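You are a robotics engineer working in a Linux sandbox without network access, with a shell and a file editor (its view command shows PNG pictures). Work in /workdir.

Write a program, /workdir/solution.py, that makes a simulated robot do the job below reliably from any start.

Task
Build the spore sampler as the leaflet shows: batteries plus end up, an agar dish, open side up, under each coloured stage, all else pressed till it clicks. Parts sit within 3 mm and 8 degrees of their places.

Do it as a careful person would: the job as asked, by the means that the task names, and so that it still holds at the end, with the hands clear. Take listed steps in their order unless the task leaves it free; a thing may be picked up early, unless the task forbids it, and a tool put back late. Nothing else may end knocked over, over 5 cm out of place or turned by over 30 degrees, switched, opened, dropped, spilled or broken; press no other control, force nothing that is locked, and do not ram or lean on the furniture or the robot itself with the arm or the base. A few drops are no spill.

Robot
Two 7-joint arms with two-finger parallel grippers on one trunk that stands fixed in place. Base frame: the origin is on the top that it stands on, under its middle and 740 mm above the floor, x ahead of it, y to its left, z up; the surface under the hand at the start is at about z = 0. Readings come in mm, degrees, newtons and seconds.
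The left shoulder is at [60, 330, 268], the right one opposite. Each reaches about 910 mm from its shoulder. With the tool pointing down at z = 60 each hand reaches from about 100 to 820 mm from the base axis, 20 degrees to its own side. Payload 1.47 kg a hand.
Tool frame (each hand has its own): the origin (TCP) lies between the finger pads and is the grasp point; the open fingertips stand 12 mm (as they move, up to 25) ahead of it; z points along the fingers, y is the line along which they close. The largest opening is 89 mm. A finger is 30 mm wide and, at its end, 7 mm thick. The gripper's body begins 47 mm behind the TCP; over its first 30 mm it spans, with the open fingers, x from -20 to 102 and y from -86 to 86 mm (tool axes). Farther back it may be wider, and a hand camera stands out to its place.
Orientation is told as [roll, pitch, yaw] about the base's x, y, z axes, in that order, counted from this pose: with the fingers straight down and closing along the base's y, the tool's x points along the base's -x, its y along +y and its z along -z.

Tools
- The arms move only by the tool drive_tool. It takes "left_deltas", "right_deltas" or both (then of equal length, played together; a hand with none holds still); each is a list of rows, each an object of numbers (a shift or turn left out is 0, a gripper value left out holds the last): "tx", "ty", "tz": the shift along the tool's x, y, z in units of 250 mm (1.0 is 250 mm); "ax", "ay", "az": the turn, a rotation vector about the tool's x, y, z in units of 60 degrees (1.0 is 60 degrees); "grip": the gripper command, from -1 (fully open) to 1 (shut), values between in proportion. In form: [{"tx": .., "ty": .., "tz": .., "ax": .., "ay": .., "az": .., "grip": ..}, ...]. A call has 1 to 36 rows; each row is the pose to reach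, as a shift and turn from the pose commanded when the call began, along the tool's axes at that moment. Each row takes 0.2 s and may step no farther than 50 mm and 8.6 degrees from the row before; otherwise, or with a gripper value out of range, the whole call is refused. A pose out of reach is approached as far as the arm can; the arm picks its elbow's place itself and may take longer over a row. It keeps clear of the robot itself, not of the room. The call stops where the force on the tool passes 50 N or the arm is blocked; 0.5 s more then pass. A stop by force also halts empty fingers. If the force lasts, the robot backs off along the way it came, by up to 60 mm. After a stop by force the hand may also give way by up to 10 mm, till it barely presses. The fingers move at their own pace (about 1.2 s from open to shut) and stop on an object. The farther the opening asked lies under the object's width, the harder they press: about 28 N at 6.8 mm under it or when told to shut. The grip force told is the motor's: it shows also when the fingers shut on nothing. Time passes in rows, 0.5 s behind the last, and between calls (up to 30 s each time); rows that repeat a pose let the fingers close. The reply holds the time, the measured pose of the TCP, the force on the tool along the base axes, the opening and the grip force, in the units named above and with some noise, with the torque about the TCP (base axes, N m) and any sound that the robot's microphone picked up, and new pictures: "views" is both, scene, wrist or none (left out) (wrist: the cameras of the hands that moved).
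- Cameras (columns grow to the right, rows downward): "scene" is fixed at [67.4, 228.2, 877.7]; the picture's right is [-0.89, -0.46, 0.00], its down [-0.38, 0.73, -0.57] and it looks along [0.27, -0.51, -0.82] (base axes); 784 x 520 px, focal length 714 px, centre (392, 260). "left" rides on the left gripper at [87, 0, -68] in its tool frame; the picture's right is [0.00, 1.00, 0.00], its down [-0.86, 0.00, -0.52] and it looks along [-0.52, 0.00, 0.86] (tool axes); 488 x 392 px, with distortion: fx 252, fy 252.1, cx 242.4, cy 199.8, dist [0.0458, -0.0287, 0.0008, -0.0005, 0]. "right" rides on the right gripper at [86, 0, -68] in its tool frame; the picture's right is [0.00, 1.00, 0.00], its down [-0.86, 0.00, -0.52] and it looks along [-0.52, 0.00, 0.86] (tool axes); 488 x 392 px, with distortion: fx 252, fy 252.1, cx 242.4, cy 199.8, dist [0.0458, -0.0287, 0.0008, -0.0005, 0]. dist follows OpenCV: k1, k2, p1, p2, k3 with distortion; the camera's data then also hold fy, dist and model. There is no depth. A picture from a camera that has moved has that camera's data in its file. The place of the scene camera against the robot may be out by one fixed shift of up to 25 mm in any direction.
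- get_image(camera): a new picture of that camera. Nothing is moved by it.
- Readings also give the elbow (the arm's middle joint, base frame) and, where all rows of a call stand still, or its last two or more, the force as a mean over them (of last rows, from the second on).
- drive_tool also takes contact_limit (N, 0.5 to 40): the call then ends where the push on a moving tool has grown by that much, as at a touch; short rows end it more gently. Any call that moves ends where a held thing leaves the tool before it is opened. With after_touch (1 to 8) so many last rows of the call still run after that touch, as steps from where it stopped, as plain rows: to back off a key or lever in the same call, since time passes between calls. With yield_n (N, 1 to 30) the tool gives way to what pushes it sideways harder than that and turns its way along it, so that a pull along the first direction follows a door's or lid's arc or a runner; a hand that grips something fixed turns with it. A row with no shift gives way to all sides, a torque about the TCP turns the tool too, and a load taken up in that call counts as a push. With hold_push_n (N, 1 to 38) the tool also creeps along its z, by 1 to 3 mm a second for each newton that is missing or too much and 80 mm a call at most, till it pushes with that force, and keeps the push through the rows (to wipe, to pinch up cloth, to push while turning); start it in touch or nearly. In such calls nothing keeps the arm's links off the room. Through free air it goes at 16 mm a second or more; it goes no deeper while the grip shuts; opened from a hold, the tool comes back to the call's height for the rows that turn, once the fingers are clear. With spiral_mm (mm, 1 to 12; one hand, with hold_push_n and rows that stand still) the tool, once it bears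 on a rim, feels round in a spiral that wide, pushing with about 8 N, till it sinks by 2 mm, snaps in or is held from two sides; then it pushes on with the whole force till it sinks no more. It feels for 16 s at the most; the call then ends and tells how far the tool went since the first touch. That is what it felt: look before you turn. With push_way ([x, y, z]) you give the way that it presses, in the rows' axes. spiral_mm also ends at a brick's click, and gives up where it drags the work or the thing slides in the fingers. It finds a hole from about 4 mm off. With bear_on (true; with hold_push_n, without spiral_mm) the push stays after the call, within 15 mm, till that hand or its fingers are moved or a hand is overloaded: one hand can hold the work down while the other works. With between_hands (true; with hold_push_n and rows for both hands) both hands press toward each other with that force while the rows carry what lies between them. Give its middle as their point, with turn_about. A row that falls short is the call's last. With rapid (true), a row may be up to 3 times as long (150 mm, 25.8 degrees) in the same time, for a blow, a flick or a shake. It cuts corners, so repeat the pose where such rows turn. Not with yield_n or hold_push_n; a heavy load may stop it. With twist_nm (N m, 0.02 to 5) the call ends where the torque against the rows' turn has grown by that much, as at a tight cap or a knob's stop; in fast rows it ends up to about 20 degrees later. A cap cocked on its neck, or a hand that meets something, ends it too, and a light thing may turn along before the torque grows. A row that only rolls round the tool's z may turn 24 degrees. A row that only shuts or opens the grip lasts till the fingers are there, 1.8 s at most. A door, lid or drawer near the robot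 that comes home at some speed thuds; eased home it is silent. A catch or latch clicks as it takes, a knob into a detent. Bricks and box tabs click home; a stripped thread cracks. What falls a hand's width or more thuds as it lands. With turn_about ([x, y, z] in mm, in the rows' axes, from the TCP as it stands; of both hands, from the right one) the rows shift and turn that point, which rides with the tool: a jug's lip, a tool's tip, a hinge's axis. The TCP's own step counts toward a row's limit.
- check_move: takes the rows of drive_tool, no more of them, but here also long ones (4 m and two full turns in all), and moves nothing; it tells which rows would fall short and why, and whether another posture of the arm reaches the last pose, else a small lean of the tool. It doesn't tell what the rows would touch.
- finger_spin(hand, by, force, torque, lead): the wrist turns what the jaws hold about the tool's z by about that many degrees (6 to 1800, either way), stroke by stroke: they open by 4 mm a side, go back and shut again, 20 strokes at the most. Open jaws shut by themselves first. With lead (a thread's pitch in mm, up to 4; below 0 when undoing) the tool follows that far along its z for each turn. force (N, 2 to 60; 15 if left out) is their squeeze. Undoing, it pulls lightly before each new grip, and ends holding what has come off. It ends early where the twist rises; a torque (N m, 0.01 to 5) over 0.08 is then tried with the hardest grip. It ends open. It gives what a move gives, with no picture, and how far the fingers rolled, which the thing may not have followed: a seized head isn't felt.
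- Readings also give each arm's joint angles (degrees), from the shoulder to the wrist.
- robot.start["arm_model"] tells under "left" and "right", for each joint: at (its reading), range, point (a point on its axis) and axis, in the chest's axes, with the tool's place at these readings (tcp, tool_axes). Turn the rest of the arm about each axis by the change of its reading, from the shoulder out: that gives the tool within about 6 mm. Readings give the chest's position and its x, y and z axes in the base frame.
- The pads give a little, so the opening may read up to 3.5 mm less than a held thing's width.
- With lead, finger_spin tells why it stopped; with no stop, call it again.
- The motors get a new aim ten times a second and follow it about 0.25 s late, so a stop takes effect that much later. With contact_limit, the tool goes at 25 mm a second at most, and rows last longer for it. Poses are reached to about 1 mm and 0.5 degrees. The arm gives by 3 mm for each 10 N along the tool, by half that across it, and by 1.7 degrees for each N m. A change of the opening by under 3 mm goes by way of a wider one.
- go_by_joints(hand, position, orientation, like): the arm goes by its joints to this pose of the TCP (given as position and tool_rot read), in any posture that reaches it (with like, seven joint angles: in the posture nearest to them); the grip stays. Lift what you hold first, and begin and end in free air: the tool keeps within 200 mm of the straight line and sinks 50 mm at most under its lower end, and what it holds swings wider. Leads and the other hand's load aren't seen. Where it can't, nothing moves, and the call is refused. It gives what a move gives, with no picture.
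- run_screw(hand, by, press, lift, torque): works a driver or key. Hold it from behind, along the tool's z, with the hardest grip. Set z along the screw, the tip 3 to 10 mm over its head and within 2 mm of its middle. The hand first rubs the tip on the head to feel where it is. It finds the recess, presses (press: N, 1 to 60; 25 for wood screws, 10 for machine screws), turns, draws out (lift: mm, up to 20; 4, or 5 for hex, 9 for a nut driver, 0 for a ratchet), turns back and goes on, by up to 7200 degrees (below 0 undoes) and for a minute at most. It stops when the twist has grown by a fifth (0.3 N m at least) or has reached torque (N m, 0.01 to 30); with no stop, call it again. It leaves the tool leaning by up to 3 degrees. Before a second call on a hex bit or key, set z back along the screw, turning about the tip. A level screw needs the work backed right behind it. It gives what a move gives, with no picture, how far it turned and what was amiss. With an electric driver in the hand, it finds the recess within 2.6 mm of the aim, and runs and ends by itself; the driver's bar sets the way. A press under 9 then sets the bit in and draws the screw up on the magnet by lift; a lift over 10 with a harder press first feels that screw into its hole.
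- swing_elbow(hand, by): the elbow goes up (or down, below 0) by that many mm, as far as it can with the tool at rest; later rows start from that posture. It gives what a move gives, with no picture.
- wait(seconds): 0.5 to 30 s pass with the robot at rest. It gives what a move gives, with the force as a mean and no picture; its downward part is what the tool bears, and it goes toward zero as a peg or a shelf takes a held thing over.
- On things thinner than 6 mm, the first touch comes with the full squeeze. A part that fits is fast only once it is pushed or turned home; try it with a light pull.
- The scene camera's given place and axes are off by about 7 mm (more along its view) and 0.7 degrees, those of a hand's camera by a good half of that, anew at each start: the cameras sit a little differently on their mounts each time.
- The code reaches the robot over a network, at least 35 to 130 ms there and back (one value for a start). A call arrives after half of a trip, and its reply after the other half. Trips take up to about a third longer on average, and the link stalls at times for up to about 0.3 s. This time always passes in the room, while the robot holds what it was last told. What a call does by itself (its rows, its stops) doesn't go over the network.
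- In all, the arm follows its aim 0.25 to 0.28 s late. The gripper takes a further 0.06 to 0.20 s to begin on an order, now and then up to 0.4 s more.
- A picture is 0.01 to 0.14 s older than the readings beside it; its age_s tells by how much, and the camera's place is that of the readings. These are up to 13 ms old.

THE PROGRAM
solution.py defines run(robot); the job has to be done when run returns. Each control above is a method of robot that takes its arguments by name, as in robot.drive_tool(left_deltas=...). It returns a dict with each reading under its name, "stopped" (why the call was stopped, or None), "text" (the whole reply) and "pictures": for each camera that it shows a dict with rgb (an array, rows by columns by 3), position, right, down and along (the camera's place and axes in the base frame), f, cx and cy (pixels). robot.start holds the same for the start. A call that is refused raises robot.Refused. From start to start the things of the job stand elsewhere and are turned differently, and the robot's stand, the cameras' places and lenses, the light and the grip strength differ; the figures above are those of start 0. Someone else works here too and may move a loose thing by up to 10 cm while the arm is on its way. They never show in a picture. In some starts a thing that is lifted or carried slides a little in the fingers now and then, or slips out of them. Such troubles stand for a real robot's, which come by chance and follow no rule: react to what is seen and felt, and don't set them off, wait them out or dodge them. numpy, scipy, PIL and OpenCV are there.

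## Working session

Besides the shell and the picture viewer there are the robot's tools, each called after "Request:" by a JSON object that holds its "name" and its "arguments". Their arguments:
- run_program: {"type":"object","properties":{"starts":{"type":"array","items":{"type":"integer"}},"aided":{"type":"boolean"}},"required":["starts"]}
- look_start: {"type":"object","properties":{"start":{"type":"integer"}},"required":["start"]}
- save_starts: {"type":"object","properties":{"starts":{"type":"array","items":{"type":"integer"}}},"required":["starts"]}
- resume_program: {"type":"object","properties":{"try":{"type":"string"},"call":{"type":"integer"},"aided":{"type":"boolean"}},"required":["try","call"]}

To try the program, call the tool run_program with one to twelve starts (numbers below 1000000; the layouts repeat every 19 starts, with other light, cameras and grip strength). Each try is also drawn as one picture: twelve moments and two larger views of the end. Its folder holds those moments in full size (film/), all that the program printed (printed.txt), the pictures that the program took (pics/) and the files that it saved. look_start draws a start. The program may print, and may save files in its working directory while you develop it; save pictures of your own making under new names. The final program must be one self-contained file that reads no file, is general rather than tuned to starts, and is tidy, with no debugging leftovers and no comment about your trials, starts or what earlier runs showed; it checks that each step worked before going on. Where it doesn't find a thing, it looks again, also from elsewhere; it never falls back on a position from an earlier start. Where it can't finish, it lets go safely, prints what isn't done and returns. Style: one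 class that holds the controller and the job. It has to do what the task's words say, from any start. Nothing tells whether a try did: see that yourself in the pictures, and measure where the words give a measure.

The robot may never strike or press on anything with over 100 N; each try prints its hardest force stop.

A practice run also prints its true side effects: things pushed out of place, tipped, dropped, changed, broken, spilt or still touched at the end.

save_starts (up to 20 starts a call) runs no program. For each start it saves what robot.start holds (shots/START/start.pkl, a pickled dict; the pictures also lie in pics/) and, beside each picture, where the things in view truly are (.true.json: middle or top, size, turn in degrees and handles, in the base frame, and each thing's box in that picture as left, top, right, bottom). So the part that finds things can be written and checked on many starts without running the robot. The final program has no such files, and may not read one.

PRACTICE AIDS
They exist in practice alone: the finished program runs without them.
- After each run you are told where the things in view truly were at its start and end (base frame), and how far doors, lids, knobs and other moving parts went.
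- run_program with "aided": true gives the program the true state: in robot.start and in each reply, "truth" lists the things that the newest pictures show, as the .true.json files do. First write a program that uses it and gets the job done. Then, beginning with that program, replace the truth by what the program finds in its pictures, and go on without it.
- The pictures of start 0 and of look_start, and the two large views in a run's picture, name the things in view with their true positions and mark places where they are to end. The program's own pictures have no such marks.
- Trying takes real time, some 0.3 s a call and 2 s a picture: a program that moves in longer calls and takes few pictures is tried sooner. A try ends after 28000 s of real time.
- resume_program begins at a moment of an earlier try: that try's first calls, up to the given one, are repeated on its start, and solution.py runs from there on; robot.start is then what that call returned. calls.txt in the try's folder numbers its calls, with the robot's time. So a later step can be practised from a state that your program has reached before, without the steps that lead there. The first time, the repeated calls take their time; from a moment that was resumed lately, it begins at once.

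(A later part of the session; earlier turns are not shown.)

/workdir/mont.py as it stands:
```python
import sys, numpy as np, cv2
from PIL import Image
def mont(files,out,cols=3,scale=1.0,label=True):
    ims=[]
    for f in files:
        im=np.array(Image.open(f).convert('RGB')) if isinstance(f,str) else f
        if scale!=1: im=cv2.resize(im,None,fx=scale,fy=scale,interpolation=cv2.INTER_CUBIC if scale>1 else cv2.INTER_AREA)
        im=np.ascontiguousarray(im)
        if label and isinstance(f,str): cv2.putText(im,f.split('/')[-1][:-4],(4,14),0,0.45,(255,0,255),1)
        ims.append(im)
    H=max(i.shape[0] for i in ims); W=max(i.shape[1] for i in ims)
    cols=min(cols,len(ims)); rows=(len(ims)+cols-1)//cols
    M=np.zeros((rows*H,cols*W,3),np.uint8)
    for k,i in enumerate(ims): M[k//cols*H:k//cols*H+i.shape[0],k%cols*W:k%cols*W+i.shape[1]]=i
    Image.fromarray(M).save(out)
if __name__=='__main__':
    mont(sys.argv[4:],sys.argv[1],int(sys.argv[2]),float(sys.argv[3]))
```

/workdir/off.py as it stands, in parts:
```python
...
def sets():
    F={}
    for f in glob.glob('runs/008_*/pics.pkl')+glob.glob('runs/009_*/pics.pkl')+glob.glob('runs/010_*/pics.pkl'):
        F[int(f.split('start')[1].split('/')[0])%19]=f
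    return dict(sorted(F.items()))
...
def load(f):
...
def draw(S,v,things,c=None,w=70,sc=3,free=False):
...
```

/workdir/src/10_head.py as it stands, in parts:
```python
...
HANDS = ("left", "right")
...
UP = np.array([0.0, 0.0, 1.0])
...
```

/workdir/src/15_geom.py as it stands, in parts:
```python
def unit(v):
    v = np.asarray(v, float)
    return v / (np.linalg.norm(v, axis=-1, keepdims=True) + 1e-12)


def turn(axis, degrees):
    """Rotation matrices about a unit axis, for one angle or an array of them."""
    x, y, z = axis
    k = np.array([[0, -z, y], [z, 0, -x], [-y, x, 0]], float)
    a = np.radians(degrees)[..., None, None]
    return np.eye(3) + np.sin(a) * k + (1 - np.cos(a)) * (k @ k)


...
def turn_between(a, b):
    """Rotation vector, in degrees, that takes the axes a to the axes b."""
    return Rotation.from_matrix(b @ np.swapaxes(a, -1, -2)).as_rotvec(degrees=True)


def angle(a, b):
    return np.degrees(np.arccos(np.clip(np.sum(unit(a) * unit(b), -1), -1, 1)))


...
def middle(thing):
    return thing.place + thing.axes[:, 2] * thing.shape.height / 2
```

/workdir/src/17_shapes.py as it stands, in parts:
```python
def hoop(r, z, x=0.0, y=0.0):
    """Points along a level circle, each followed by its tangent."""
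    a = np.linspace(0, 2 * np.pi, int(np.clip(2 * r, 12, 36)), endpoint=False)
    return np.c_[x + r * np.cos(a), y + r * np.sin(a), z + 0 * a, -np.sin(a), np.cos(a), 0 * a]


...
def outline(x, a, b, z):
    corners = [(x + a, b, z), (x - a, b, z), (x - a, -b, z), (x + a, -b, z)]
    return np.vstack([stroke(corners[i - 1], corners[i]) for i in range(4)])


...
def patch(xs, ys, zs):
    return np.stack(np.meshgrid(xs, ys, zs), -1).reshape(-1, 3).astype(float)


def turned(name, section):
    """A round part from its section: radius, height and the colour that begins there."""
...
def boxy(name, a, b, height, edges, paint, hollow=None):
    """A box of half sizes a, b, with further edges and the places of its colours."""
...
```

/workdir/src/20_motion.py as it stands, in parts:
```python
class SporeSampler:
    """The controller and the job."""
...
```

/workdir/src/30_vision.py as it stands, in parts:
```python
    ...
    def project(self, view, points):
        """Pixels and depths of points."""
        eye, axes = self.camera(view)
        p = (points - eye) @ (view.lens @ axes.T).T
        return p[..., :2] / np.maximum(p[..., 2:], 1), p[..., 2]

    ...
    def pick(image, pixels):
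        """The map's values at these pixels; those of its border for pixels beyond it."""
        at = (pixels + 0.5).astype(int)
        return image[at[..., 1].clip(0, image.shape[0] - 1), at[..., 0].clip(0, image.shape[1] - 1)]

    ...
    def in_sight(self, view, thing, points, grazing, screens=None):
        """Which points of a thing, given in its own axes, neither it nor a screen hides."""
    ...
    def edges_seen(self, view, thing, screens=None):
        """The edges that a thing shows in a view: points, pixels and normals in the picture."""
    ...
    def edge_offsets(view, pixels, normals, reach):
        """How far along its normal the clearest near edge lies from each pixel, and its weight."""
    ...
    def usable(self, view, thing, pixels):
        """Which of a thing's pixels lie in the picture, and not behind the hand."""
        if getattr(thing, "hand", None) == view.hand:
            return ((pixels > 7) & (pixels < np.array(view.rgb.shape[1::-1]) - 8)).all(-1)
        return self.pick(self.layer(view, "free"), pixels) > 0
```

View /workdir/tmp/a.png

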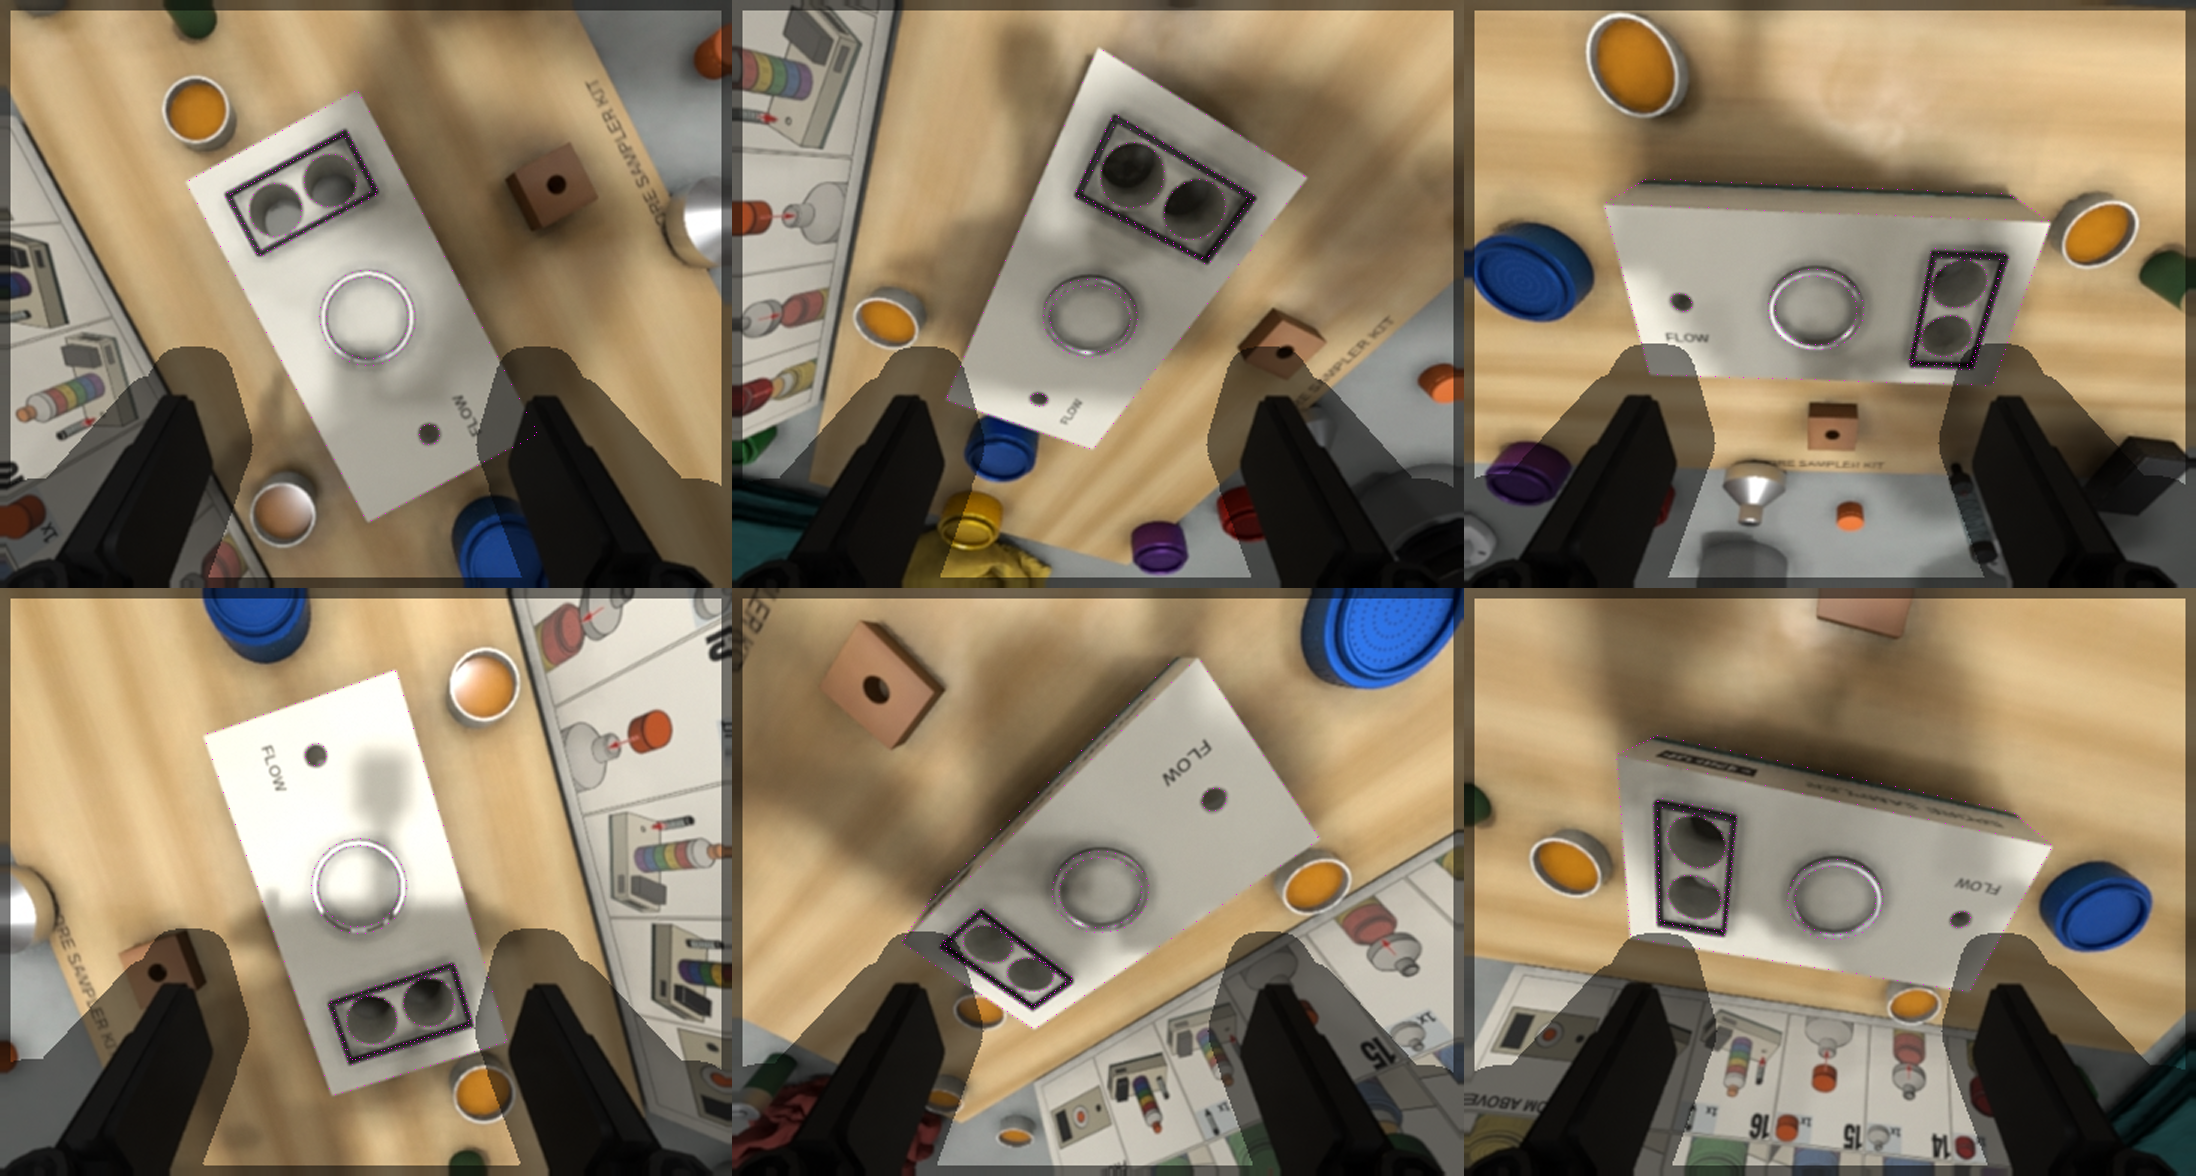

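```bash
cd /workdir && cat > dims.py <<'E'
from off import *
SporeSampler.screens=lambda s,t:None
def group_rows(S,v,thing,edges,reach=1.5,walls=[]):
    t=Record(**vars(thing)); t.shape=Record(**{**vars(thing.shape),'edges':edges,'walls':walls})
    P,u,n=S.edges_seen(v,t); ok=S.usable(v,t,u)
    if not ok.any(): return np.zeros((0,8))
    P,u,n=P[ok],u[ok],n[ok]
    off,w=S.edge_offsets(v,u,n,reach)
    loc=(P-t.place)@t.axes
    if len(edges):
        cen=edges[:,:3].mean(0); k=np.linalg.norm(loc[:,None]-edges[None,:,:3],axis=2).argmin(1)
        out=np.cross(edges[k,3:],UP); out*=np.sign((out*(loc-cen)).sum(1))[:,None]
    else: out=unit(loc*(1,1,0))
    d=lambda w_:((S.project(v,P+0.1*w_@t.axes.T)[0]-u)*n).sum(1)*10
    return np.c_[d(out),d(UP),d(np.array([1.,0,0])),d(out)*(abs(out[:,0])>.9),d(out)*(abs(out[:,1])>.9),np.sign(d(out)),off,w]
def solve(rows,cols):
    A=rows[:,cols]; b=rows[:,-2]; w=rows[:,-1]; x=np.zeros(len(cols))
    for i in range(8):
        W=w/(1+((b-A@x)/.4)**2); x=np.linalg.solve(A.T*W@A+np.eye(len(cols)),A.T*W@b)
    return x,len(b),round(float(w.mean()),2),round(float(np.median(abs(b-A@x))),2)
E
cat > t7.py <<'E'
from dims import *
G={'top':outline(0,100,50,46),'foot':outline(0,100,50,0),'fo':outline(66,17.7,34.7,50.5),'fi':outline(66,15.9,32.5,50.5),'ff':outline(66,17.7,34.7,46),'fif':outline(66,15.9,32.5,46),'w1':hoop(13.5,46,66,16),'w2':hoop(13.5,46,66,-16),'port':hoop(5.3,46,-74),'ro':hoop(24,51,-5),'ri':hoop(20.5,51,-5),'rf':hoop(24,46,-5)}
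sh=boxy('base',100,50,46,[],{}); sh.edges=np.vstack([G[k] for k in('top','w1','w2','port')])
rows={k:[] for k in G}
cal=pickle.load(open('tmp/cal.pkl','rb'))
for L,f in list(sets().items())[::2]:
    S,V,T=load(f); t=[t for t in T if 'base' in t['name']][0]; S.mount=cal[L]
    B=Record(shape=sh,place=np.r_[t['centre'][:2],t['foot_top_z'][0]],axes=turn(UP,t['yaw']))
    for h in HANDS:
        vs=[v for v in V if v.hand==h]
        b=S.fit(B,vs,[20,20,3,.1,.1,10],(5,4,3,2,1.5,1.5),calibrate=True)
        print(L,h[0],len(vs),b.place-B.place,turn_between(B.axes,b.axes),round(b.match,2),S.mount[h])
        for k in G: rows[k]+=[group_rows(S,v,b,G[k],2) for v in vs if v.tag=='base']
for k in G:
    r=np.vstack(rows[k]); print(k,solve(r,[3,4,1,2] if k in('top','foot','fo','fi','ff','fif') else [0,1,2]))
E
python t7.py
```

```text
0 l 13 [-0.1  -0.43 -0.14] [-0.05 -0.04  0.04] 0.94 [-2.52  3.78 -0.27  0.47  0.26  0.02]
0 r 12 [ 0.24 -0.48 -0.86] [-0.04 -0.03  0.21] 0.94 [-0.68  1.45 -3.31 -0.14  0.53  0.07]
2 l 14 [-0.01  0.39  0.01] [ 0.07 -0.   -0.06] 0.93 [-1.17 -1.11  2.54  0.32 -0.23  0.  ]
2 r 12 [-0.16  0.03 -0.25] [ 0.05 -0.02  0.  ] 0.9 [ 0.22 -0.79 -9.13  0.24  0.13  0.31]
4 l 14 [ 0.25 -0.71 -0.51] [ 0.03 -0.01  0.03] 0.94 [-0.15 -0.8  -1.06 -0.07 -0.04 -0.02]
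4 r 12 [ 0.61 -0.42 -0.36] [ 0.02 -0.02 -0.03] 0.94 [-1.66 -1.31  3.37  0.32  0.04  0.31]
6 l 13 [0.72 0.22 0.04] [ 0.1  -0.02 -0.08] 0.96 [-1.51 -4.21 -0.89  0.1  -0.08 -0.05]
6 r 12 [ 0.34  0.54 -1.  ] [ 0.04 -0.01 -0.09] 0.95 [ 4.98  1.79 -2.56  0.04  0.19 -0.45]
8 l 13 [-0.53  0.19 -0.63] [ 0.11 -0.    0.01] 0.92 [-0.18  4.65  7.77 -0.01  0.35  0.  ]
8 r 12 [-0.32 -0.1  -0.66] [ 0.12  0.03 -0.03] 0.92 [ 2.75 -1.22 -1.16  0.08  0.04 -0.03]
10 l 13 [-0.78  0.78 -0.13] [ 0.08  0.   -0.05] 0.93 [ 0.58 -1.33  6.    0.05 -0.46 -0.34]
10 r 12 [-0.94  0.34 -0.59] [ 0.17 -0.01 -0.04] 0.84 [-0.19  0.58 12.27 -0.14  0.1   0.23]
12 l 13 [-0.19 -1.07 -0.01] [-0.03  0.03  0.03] 0.8 [-0.66 -1.06  4.58  0.    0.38  0.02]
12 r 12 [ 0.33 -0.83 -0.77] [-0.07  0.02  0.03] 0.95 [-2.32 -5.06 -6.57  0.23  0.1   0.26]
14 l 14 [ 0.53 -0.63 -0.16] [ 0.01 -0.01 -0.01] 0.92 [ 1.53 -0.11 -1.96  0.25  0.43  0.08]
14 r 12 [ 0.77 -0.15 -0.42] [ 0.03 -0.    0.02] 0.94 [ 2.72  2.99 -4.26  0.15  0.01 -0.15]
16 l 13 [ 0.14 -0.71 -0.38] [-0.17  0.05  0.4 ] 0.93 [ 0.08  2.07 -2.56 -0.16  0.1  -0.32]
16 r 12 [ 0.25 -0.23 -0.72] [-0.05  0.02  0.37] 0.94 [ 0.11  0.21  1.89  0.08 -0.03  0.15]
18 l 14 [-0.24 -0.37 -0.31] [ 0.12 -0.01  0.01] 0.9 [ 2.79 -0.97 -0.21 -0.2  -0.12  0.27]
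18 r 12 [ 0.22 -0.41 -0.86] [0.12 0.01 0.03] 0.91 [ 0.38 -4.32  5.07 -0.06  0.24 -0.11]
top (array([-0.05, -0.  ,  0.28,  0.03]), 10520, 0.99, 0.13)
foot (array([ 0.11, -0.72, -1.21,  0.11]), 1128, 0.87, 0.32)
fo (array([ 0.35,  0.28, -0.6 , -0.1 ]), 5695, 1.0, 0.27)
fi (array([-0.15, -0.53,  0.45, -0.12]), 5244, 0.99, 0.58)
ff (array([-0.07,  0.22,  0.65, -0.04]), 5699, 0.99, 0.57)
fif (array([-0.18, -0.21,  0.98, -0.02]), 5244, 0.99, 0.29)
w1 (array([ 0.04, -0.64, -0.06]), 3078, 0.99, 0.21)
w2 (array([ 0.05, -0.67, -0.05]), 3078, 0.99, 0.21)
port (array([ 0.07, -0.72,  0.11]), 1368, 1.0, 0.2)
ro (array([-0.1 , -1.03,  0.09]), 4104, 0.96, 0.65)
ri (array([ 0.56, -0.82,  0.11]), 4104, 0.94, 0.55)
rf (array([-0.15, -0.42, -0.02]), 4104, 0.99, 0.39)
```

```bash
cd /workdir && cat > t8.py <<'E'
from dims import *
sh=boxy('base',100,50,46,[],{}); sh.edges=np.vstack([outline(0,100,50,46.2),hoop(13.5,45.4,66,16),hoop(13.5,45.4,66,-16),hoop(5.35,45.4,-74)])
cal={}
F=sets(); F['x']='runs/003_start2/pics.pkl'
for L,f in F.items():
    S,V,T=load(f); t=[t for t in T if 'base' in t['name']][0]
    B=Record(shape=sh,place=np.r_[t['centre'][:2],t['foot_top_z'][0]],axes=turn(UP,t['yaw']))
    for h in HANDS:
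        vs=[v for v in V if v.hand==h and v.tag in('base','survey')]
        b=S.fit(B,vs,[20,20,3,.1,.1,10],(14,10,8,6,4,3,2,1.5,1.5),calibrate=True)
        print(L,h[0],b.place-B.place,turn_between(B.axes,b.axes)[2].round(2),round(b.match,2),end=' | ')
    print()
    cal[L]=S.mount
pickle.dump(cal,open('tmp/cal.pkl','wb'))
print(set(t['name'] for t in T))
E
python t8.py | tail -8
cat > t9.py <<'E'
from dims import *
cal=pickle.load(open('tmp/cal.pkl','rb'))
SEC={'stage':[(0,0),(28,0),(28,22),(24,22),(24,27),(20.5,27),(20.5,22),(0,22)],
'dish':[(0,0),(19.5,0),(19.5,15),(17.7,15),(17.7,8),(0,8)],
'battery':[(0,0),(13,0),(13,33),(13,48),(3.5,48),(3.5,50),(0,50)],
'cone':[(0,0),(28,0),(28,8),(10,28),(10,40),(8,40),(8,28),(0,28)],
'cap':[(0,0),(13.5,0),(13.5,16),(0,16)],
'meter':[(0,0),(5,0),(5,12),(9.5,12),(9.5,20),(9,20),(9,67),(9.5,67),(9.5,75),(0,75)]}
F=dict(list(sets().items())[1::3]); F['x']='runs/003_start2/pics.pkl'
rows={}; ims={k:[] for k in SEC}
for L,f in F.items():
    S,V,T=load(f); S.mount=cal[L]
    for t in T:
        k=[k for k in SEC if t['name'].endswith(k)]
        if not k or t['tilt']: continue
        k=k[0]; sh=turned(k,SEC[k])
        B=Record(shape=sh,place=np.r_[t['centre'][:2],t['foot_top_z'][0]-0.4],axes=np.eye(3))
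        vs=[v for v in V if S.usable(v,B,S.project(v,middle(B))[0]) and S.project(v,middle(B))[1]<300]
        if len(vs)<2: continue
        b=S.fit(B,vs,[3,3,0,0,0,0])
        for i,(r,z) in enumerate(SEC[k]):
            if r: rows.setdefault((k,r,z),[]).extend(group_rows(S,v,b,hoop(r,z),2) for v in vs)
        for w in sh.walls: rows.setdefault((k,'wall',*map(float,np.ravel(w))),[]).extend(group_rows(S,v,b,sh.edges[:0],2,[w]) for v in vs)
        ims[k]+=[(S.project(v,middle(b))[1],draw(S,v,[b],w=55,sc=3)) for v in vs if angle(middle(b)-v.place,-UP)>35]
for k in sorted(rows,key=lambda k:k[0]):
    r=np.vstack(rows[k])
    if len(r): print(k,solve(r,[0] if k[1]=='wall' else [0,1]))
mont([i[1] for k in ims for i in sorted(ims[k],key=lambda a:a[0])[:5]],'tmp/a.png',5)
E
python t9.py
```

```text
13 l [ 0.01 -0.44 -0.1 ] -0.04 0.96 | 13 r [ 0.41 -0.17 -0.19] -0.04 0.95 | 
14 l [ 0.54 -0.65 -0.03] 0.0 0.95 | 14 r [ 0.77 -0.19 -0.45] 0.03 0.97 | 
15 l [-0.36 -0.55 -0.12] 0.08 0.92 | 15 r [ 0.1  -0.43 -0.61] -0.08 0.95 | 
16 l [ 0.16 -0.67 -0.38] 0.4 0.95 | 16 r [ 0.25 -0.18 -0.73] 0.38 0.96 | 
17 l [-0.55  0.68 -0.13] 0.02 0.97 | 17 r [-0.93  0.47 -0.94] -0.06 0.96 | 
18 l [-0.21 -0.39 -0.26] 0.01 0.94 | 18 r [ 0.2  -0.46 -0.86] 0.02 0.94 | 
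x l [-0.06  0.53 -0.02] -0.12 0.96 | x r [-0.47  0.19 -0.43] 0.04 0.94 | 
{'yellow jet stage', 'green jet stage', 'agar dish', 'inlet cone', 'purple jet stage', 'red jet stage', 'flow meter', 'sampler battery', 'blue jet stage', 'battery cover', 'dust cap', 'sampler base'}
('battery', 13, 0) (array([-0.24,  0.92]), 587, 0.93, 0.31)
('battery', 13, 33) (array([0.06, 0.86]), 571, 0.97, 0.31)
('battery', 13, 48) (array([-0.24, -0.43]), 926, 0.97, 0.43)
('battery', 3.5, 48) (array([0.  , 0.09]), 254, 0.97, 0.32)
('battery', 3.5, 50) (array([-0.11, -0.26]), 413, 0.81, 0.39)
('battery', 'wall', 13.0, 0.0, 13.0, 33.0) (array([-0.28]), 706, 0.96, 0.4)
('battery', 'wall', 13.0, 33.0, 13.0, 48.0) (array([-0.12]), 222, 0.91, 0.42)
('cap', 13.5, 0) (array([-0.23,  0.49]), 581, 0.77, 0.3)
('cap', 13.5, 16) (array([-0.3 , -0.34]), 1181, 0.97, 0.35)
('cap', 'wall', 13.5, 0.0, 13.5, 16.0) (array([-0.07]), 350, 0.93, 0.29)
('cone', 28, 0) (array([0.28, 0.32]), 401, 0.95, 0.28)
('cone', 28, 8) (array([-0.12,  2.89]), 715, 0.79, 0.48)
('cone', 10, 28) (array([ 0.02, -0.91]), 260, 0.84, 0.4)
('cone', 10, 40) (array([-0.52, -0.5 ]), 458, 0.96, 0.61)
('cone', 8, 40) (array([-0.42,  0.05]), 375, 0.99, 0.51)
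('cone', 8, 28) (array([-0.37,  0.02]), 112, 0.57, 0.87)
('cone', 'wall', 28.0, 0.0, 28.0, 8.0) (array([-0.1]), 94, 0.91, 0.62)
('cone', 'wall', 28.0, 8.0, 10.0, 28.0) (array([1.04]), 62, 0.76, 0.67)
('cone', 'wall', 10.0, 28.0, 10.0, 40.0) (array([-0.08]), 136, 0.78, 0.56)
('dish', 19.5, 0) (array([-0.15,  0.1 ]), 2574, 0.71, 0.36)
('dish', 19.5, 15) (array([ 0.2 , -0.02]), 5458, 0.99, 0.31)
('dish', 17.7, 15) (array([0.21, 0.08]), 5345, 0.99, 0.27)
('dish', 17.7, 8) (array([0.56, 0.64]), 2635, 0.93, 0.38)
('dish', 'wall', 19.5, 0.0, 19.5, 15.0) (array([-0.11]), 846, 0.92, 0.41)
('meter', 5, 0) (array([-0.66,  0.91]), 240, 0.82, 0.51)
('meter', 9.5, 12) (array([-0.46,  0.67]), 456, 0.87, 0.38)
('meter', 9.5, 20) (array([0.13, 1.81]), 553, 0.88, 0.69)
('meter', 9, 20) (array([0.11, 2.28]), 441, 0.93, 0.55)
('meter', 9, 67) (array([0.23, 0.54]), 272, 1.0, 0.28)
('meter', 9.5, 67) (array([-0.28,  0.53]), 410, 0.99, 0.31)
('meter', 9.5, 75) (array([-0.36, -0.4 ]), 838, 0.94, 0.54)
('meter', 'wall', 5.0, 0.0, 5.0, 12.0) (array([-0.12]), 78, 0.83, 0.54)
('meter', 'wall', 9.5, 12.0, 9.5, 20.0) (array([-0.19]), 182, 0.97, 0.32)
('meter', 'wall', 9.0, 20.0, 9.0, 67.0) (array([0.07]), 967, 0.96, 0.33)
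('meter', 'wall', 9.5, 67.0, 9.5, 75.0) (array([-0.22]), 159, 0.97, 0.33)
('stage', 28, 0) (array([-0.19,  0.61]), 1423, 0.93, 0.29)
('stage', 28, 22) (array([-0.11, -0.28]), 2157, 0.93, 0.41)
('stage', 24, 22) (array([0.11, 0.24]), 1359, 0.95, 0.33)
('stage', 24, 27) (array([-0.08, -0.22]), 2370, 0.94, 0.8)
('stage', 20.5, 27) (array([ 0. , -0.5]), 2429, 0.81, 0.59)
('stage', 20.5, 22) (array([-0.08,  0.49]), 1069, 0.98, 0.33)
('stage', 'wall', 28.0, 0.0, 28.0, 22.0) (array([0.09]), 739, 0.98, 0.33)
('stage', 'wall', 24.0, 22.0, 24.0, 27.0) (array([0.29]), 251, 0.83, 0.38)
```

View /workdir/tmp/a.png

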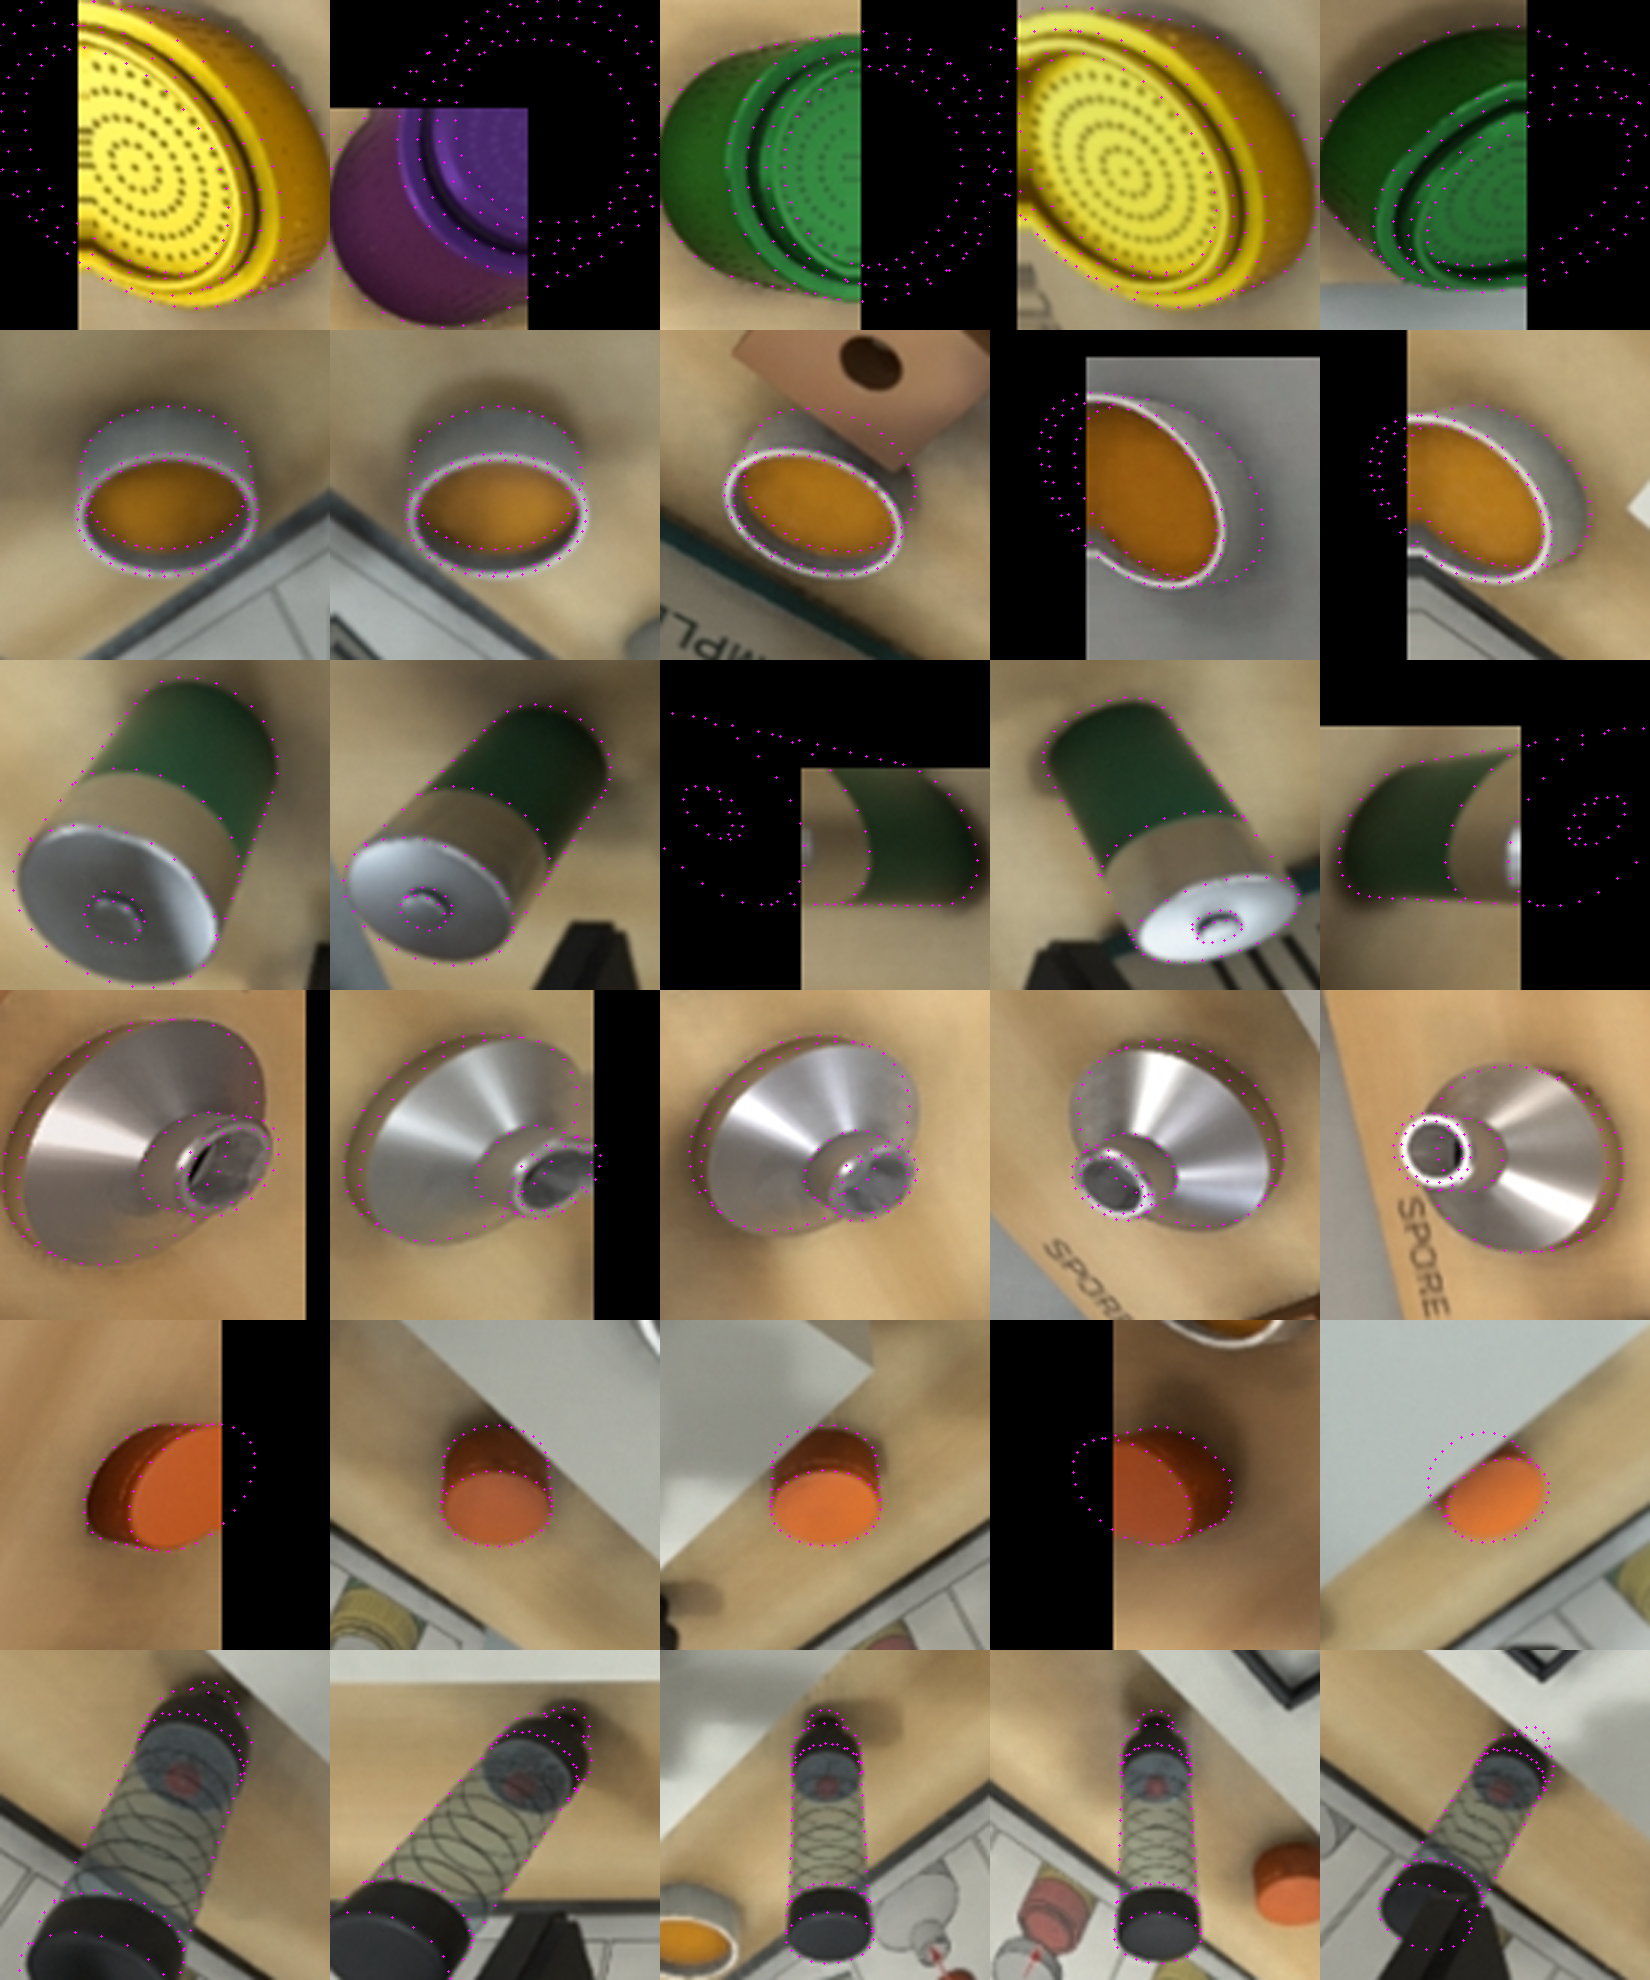

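```bash
cd /workdir && python - <<'E'
s=open('t9.py').read()
a=s.index("SEC={"); b=s.index("F=dict(")
s=s[:a]+'''SEC={'stage':[(0,0),(28,0.4),(28,21.8),(24,22),(24,26.8),(21,26.8),(20.7,22.3),(0,22)],
'dish':[(0,0),(19.5,0),(19.6,15),(17.9,15),(17.9,9),(0,9)],
'battery':[(0,0),(12.9,0.5),(12.9,33.7),(12.9,47.6),(3.5,48),(3.5,49.8),(0,50)],
'cone':[(0,0),(28,0),(28,12),(10,27),(9.8,39.7),(7.5,40),(7.5,28),(0,28)],
'cap':[(0,0),(13.4,0.3),(13.3,15.7),(0,16)],
'meter':[(0,0),(4.8,1),(4.8,13),(9.3,13),(9.3,22.5),(9.3,67.5),(9.3,74.7),(0,75)]}
'''+s[b:]
s=s.replace("[1::3]","[0::3]")
s+='''
R={}
for L,f in list(sets().items())[::2]+[('x',F['x'])]:
    S,V,T=load(f); S.mount=cal[L]
    for t in T:
        if 'cover' not in t['name']: continue
        print(L,t['size'],t['foot_top_z'],t['tilt'],end='; ')
        if t['tilt']: continue
        sh=boxy('c',22,39,22,[],{})
        B=Record(shape=sh,place=np.r_[t['centre'][:2],t['foot_top_z'][0]-0.4],axes=turn(UP,t['yaw']))
        vs=[v for v in V if S.usable(v,B,S.project(v,middle(B))[0]) and S.project(v,middle(B))[1]<350]
        if len(vs)<2: continue
        b=S.fit(B,vs,[3,3,0,0,0,3])
        for z in(0,22): R.setdefault(z,[]).extend(group_rows(S,v,b,outline(0,22,39,z),3) for v in vs)
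for z in R: print(z,solve(np.vstack(R[z]),[3,4,1]))
'''
open('t9.py','w').write(s)
E
python t9.py
```

```text
('battery', 12.9, 0.5) (array([-0.14,  0.53]), 922, 0.95, 0.26)
('battery', 12.9, 33.7) (array([0.09, 0.16]), 901, 0.97, 0.32)
('battery', 12.9, 47.6) (array([-0.22, -0.01]), 1598, 0.98, 0.42)
('battery', 3.5, 48) (array([-0.  ,  0.17]), 450, 0.97, 0.34)
('battery', 3.5, 49.8) (array([-0.12, -0.09]), 735, 0.83, 0.44)
('battery', 'wall', 12.9, 0.5, 12.9, 33.7) (array([-0.18]), 1195, 0.95, 0.28)
('battery', 'wall', 12.9, 33.7, 12.9, 47.6) (array([-0.06]), 386, 0.93, 0.39)
('cap', 13.4, 0.3) (array([-0.03,  0.38]), 654, 0.81, 0.3)
('cap', 13.3, 15.7) (array([-0.13, -0.06]), 1422, 0.97, 0.33)
('cap', 'wall', 13.4, 0.3, 13.3, 15.7) (array([0.09]), 314, 0.93, 0.29)
('cone', 28, 0) (array([-0.06, -0.05]), 213, 0.85, 0.37)
('cone', 28, 12) (array([-0.01, -0.21]), 429, 0.91, 0.31)
('cone', 10, 27) (array([-0.21, -0.15]), 136, 0.82, 0.33)
('cone', 9.8, 39.7) (array([-0.32, -0.14]), 239, 0.94, 0.62)
('cone', 7.5, 40) (array([-0.28,  0.08]), 193, 0.99, 0.35)
('cone', 7.5, 28) (array([-0.85, -0.16]), 51, 0.69, 0.85)
('cone', 'wall', 28.0, 0.0, 28.0, 12.0) (array([-0.38]), 81, 0.86, 0.44)
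('cone', 'wall', 10.0, 27.0, 9.8, 39.7) (array([-0.1]), 78, 0.69, 0.5)
('dish', 19.5, 0) (array([-0.14,  0.16]), 2616, 0.75, 0.37)
('dish', 19.6, 15) (array([0.13, 0.  ]), 5572, 0.99, 0.31)
('dish', 17.9, 15) (array([-0.01,  0.12]), 5462, 0.99, 0.29)
('dish', 17.9, 9) (array([ 0.42, -0.32]), 2774, 0.97, 0.41)
('dish', 'wall', 19.5, 0.0, 19.6, 15.0) (array([-0.16]), 861, 0.91, 0.38)
('meter', 4.8, 1) (array([-0.24,  0.54]), 249, 0.86, 0.36)
('meter', 9.3, 13) (array([-0.16,  0.26]), 472, 0.87, 0.28)
('meter', 9.3, 22.5) (array([0.03, 0.74]), 469, 0.98, 0.41)
('meter', 9.3, 67.5) (array([-0.1 ,  0.11]), 398, 1.0, 0.29)
('meter', 9.3, 74.7) (array([-0.19,  0.07]), 779, 0.96, 0.5)
('meter', 'wall', 4.8, 1.0, 4.8, 13.0) (array([0.09]), 88, 0.79, 0.46)
('meter', 'wall', 9.3, 13.0, 9.3, 22.5) (array([0.08]), 187, 0.97, 0.28)
('meter', 'wall', 9.3, 22.5, 9.3, 67.5) (array([-0.24]), 1029, 0.97, 0.27)
('meter', 'wall', 9.3, 67.5, 9.3, 74.7) (array([-0.02]), 165, 1.0, 0.24)
('stage', 28, 0.4) (array([-0.15,  0.47]), 1623, 0.97, 0.28)
('stage', 28, 21.8) (array([-0.12, -0.1 ]), 2620, 0.94, 0.38)
('stage', 24, 22) (array([0.18, 0.43]), 1570, 0.97, 0.29)
('stage', 24, 26.8) (array([ 0.27, -0.59]), 2859, 0.95, 0.61)
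('stage', 21, 26.8) (array([ 0.03, -0.69]), 2920, 0.86, 0.53)
('stage', 20.7, 22.3) (array([-0.22,  0.23]), 1367, 0.98, 0.33)
('stage', 'wall', 28.0, 0.4, 28.0, 21.8) (array([0.05]), 844, 1.0, 0.33)
('stage', 'wall', 24.0, 22.0, 24.0, 26.8) (array([0.28]), 307, 0.86, 0.36)
0 [43.0, 77.0, 22.0] [0.0, 35.0] 9; 16 [43.0, 77.0, 22.0] [0.0, 33.0] 13; 18 [43.0, 77.0, 22.0] [9.0, 31.0] 0; x [43.0, 77.0, 22.0] [9.0, 31.0] 0; 0 (array([0.19, 0.05, 0.98]), 445, 0.91, 0.36)
22 (array([-0.09, -0.4 , -0.59]), 945, 0.9, 0.52)
```

```bash
cd /workdir
cat > src/18_kit.py <<'E'


# ---------------------------------------------------------------------- the kit
def stage_shape(colour):
    return turned(colour + " stage", [
        (0, 0.7, colour), (27.9, 0.7, colour), (27.9, 21.8, colour), (24.2, 22.3), (24.2, 26.3),
        (21, 26.3), (20.6, 22.4, colour), (0, 22.4)])


SHAPES = {colour: stage_shape(colour) for colour in ("purple", "blue", "green", "yellow", "red")}
SHAPES.update(
    dish=turned("agar dish", [(0, 0, "grey"), (19.4, 0, "grey"), (19.6, 15), (17.9, 15),
                              (18, 8.7, "amber"), (0, 8.7)]),
    battery=turned("battery", [(0, 0.8), (12.8, 0.8, "green"), (12.9, 33.8), (12.8, 47.6, "grey"),
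                               (3.5, 48), (3.4, 49.8), (0, 49.8)]),
    cone=turned("inlet cone", [(0, 0), (27.9, 0), (27.9, 11.9, "grey"), (9.9, 26.9), (9.7, 39.6),
                               (7.3, 40), (7.3, 30), (0, 30)]),
    cap=turned("dust cap", [(0, 0.6), (13.4, 0.6, "orange"), (13.3, 15.7, "orange"), (0, 15.7)]),
    meter=turned("flow meter", [(0, 1.2), (4.7, 1.2, "black"), (4.9, 13.2), (9.3, 13.2, "black"),
                                (9.3, 23), (9.2, 67.6, "black"), (9.2, 74.8, "black"), (0, 74.8)]),
    cover=boxy("battery cover", 21.8, 38.6, 21.6, [],
               {"black": patch((-18, 0, 18), np.linspace(-35, 35, 6), (0, 21.6))}))
BASE = boxy("base", 100, 50, 46, [], {
    "grey": patch(np.linspace(-92, 40, 9), (-42, -30, 30, 42), 46),
    "black": outline(66, 17, 34, 48)[:, :3]})
BASE.edges = np.vstack([outline(0, 100, 50, 46.2), hoop(13.5, 45.4, 66, 16),
                        hoop(13.5, 45.4, 66, -16), hoop(5.35, 45.4, -74)])
E
cat > t10.py <<'E'
from dims import *
cal=pickle.load(open('tmp/cal.pkl','rb'))
def kind(n):
    for k in SHAPES:
        if k in n.split() and not (k=='battery' and 'cover' in n): return k
out=[]
for L,f in sets().items():
    S,V,T=load(f); S.mount=cal[L]
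    t=[t for t in T if 'base' in t['name']][0]
    B=Record(shape=BASE,place=np.r_[t['centre'][:2],t['foot_top_z'][0]],axes=turn(UP,t['yaw']))
    things=[('base',B)]+[(kind(t['name']),Record(shape=SHAPES[kind(t['name'])],place=np.r_[t['centre'][:2],t['foot_top_z'][0]],axes=turn(UP,t['yaw']))) for t in T if kind(t['name']) and not t['tilt']]
    for i,v in enumerate(V):
        if v.tag!='survey': continue
        for k,b in things:
            for c,P in b.shape.paint.items():
                P=P[S.in_sight(v,b,P,0.15)]; u=S.project(v,b.place+P@b.axes.T)[0]; u=u[S.usable(v,b,u)]
                if len(u): out.append((L,v.hand,i,k,c,S.pick(v.rgb,u)))
    for h in HANDS:
        x=[o[5] for o in out if o[:2]==(L,h) and o[3:5]==('base','grey')]
        if x: x=np.median(np.vstack(x),0); print(L,h[0],x,x/x[1],end=' | ')
    print()
pickle.dump(out,open('tmp/col.pkl','wb'))
E
python t10.py
cat > t11.py <<'E'
import pickle,numpy as np,cv2
np.set_printoptions(precision=2,suppress=True,linewidth=170)
O=pickle.load(open('tmp/col.pkl','rb'))
for k in sorted(set(o[3:5] for o in O)):
    x=np.vstack([o[5] for o in O if o[3:5]==k]); hsv=cv2.cvtColor(x[None].astype(np.float32)/255,cv2.COLOR_RGB2HSV)[0]
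    hsv[:,0]=(hsv[:,0]+30)%360-30
    print(k,len(x),'H',np.percentile(hsv[:,0],[2,10,50,90,98]).round(),'S',np.percentile(hsv[:,1],[2,10,50,90,98]),'V',np.percentile(hsv[:,2],[2,10,50,90,98]))
E
python t11.py
```

```text
0 l [199.5 196.  184.5] [1.02 1.   0.94] | 0 r [185.  184.5 175.5] [1.   1.   0.95] | 
1 l [214. 212. 198.] [1.01 1.   0.93] | 1 r [212. 211. 201.] [1.   1.   0.95] | 
2 l [187.5 189.  174. ] [0.99 1.   0.92] | 2 r [189. 180. 165.] [1.05 1.   0.92] | 
3 l [201. 215. 216.] [0.93 1.   1.  ] | 
4 l [216.  200.  179.5] [1.08 1.   0.9 ] | 
5 l [194. 187. 175.] [1.04 1.   0.94] | 5 r [206. 202. 191.] [1.02 1.   0.95] | 
6 l [233. 227. 213.] [1.03 1.   0.94] | 6 r [216. 213. 194.] [1.01 1.   0.91] | 
7 l [210. 206. 195.] [1.02 1.   0.95] | 
8 l [204.5 200.  185. ] [1.02 1.   0.93] | 8 r [183. 184. 173.] [0.99 1.   0.94] | 
9 l [209. 212. 207.] [0.99 1.   0.98] | 9 r [194. 190. 178.] [1.02 1.   0.94] | 
10 l [207. 217. 214.] [0.95 1.   0.99] | 10 r [180. 184. 179.] [0.98 1.   0.97] | 
11 l [202.5 193.  170. ] [1.05 1.   0.88] | 11 r [190.  175.5 152. ] [1.08 1.   0.87] | 
12 l [204. 210. 208.] [0.97 1.   0.99] | 12 r [181. 182. 180.] [0.99 1.   0.99] | 
13 l [236. 235. 218.] [1.   1.   0.93] | 13 r [189. 182. 166.] [1.04 1.   0.91] | 
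14 l [235.  234.  227.5] [1.   1.   0.97] | 14 r [214.5 212.  199.5] [1.01 1.   0.94] | 
15 l [211. 212. 205.] [1.   1.   0.97] | 15 r [228.  239.  226.5] [0.95 1.   0.95] | Traceback (most recent call last):
  File "/workdir/t10.py", line 11, in <module>
    things=[('base',B)]+[(kind(t['name']),Record(shape=SHAPES[kind(t['name'])],place=np.r_[t['centre'][:2],t['foot_top_z'][0]],axes=turn(UP,t['yaw']))) for t in T if kind(t['name']) and not t['tilt']]
                                                                                                                                                                                              ~^^^^^^^^
KeyError: 'tilt'
Traceback (most recent call last):
  File "/workdir/t11.py", line 3, in <module>
    O=pickle.load(open('tmp/col.pkl','rb'))
                  ~~~~^^^^^^^^^^^^^^^^^^^^
FileNotFoundError: [Errno 2] No such file or directory: 'tmp/col.pkl'
```

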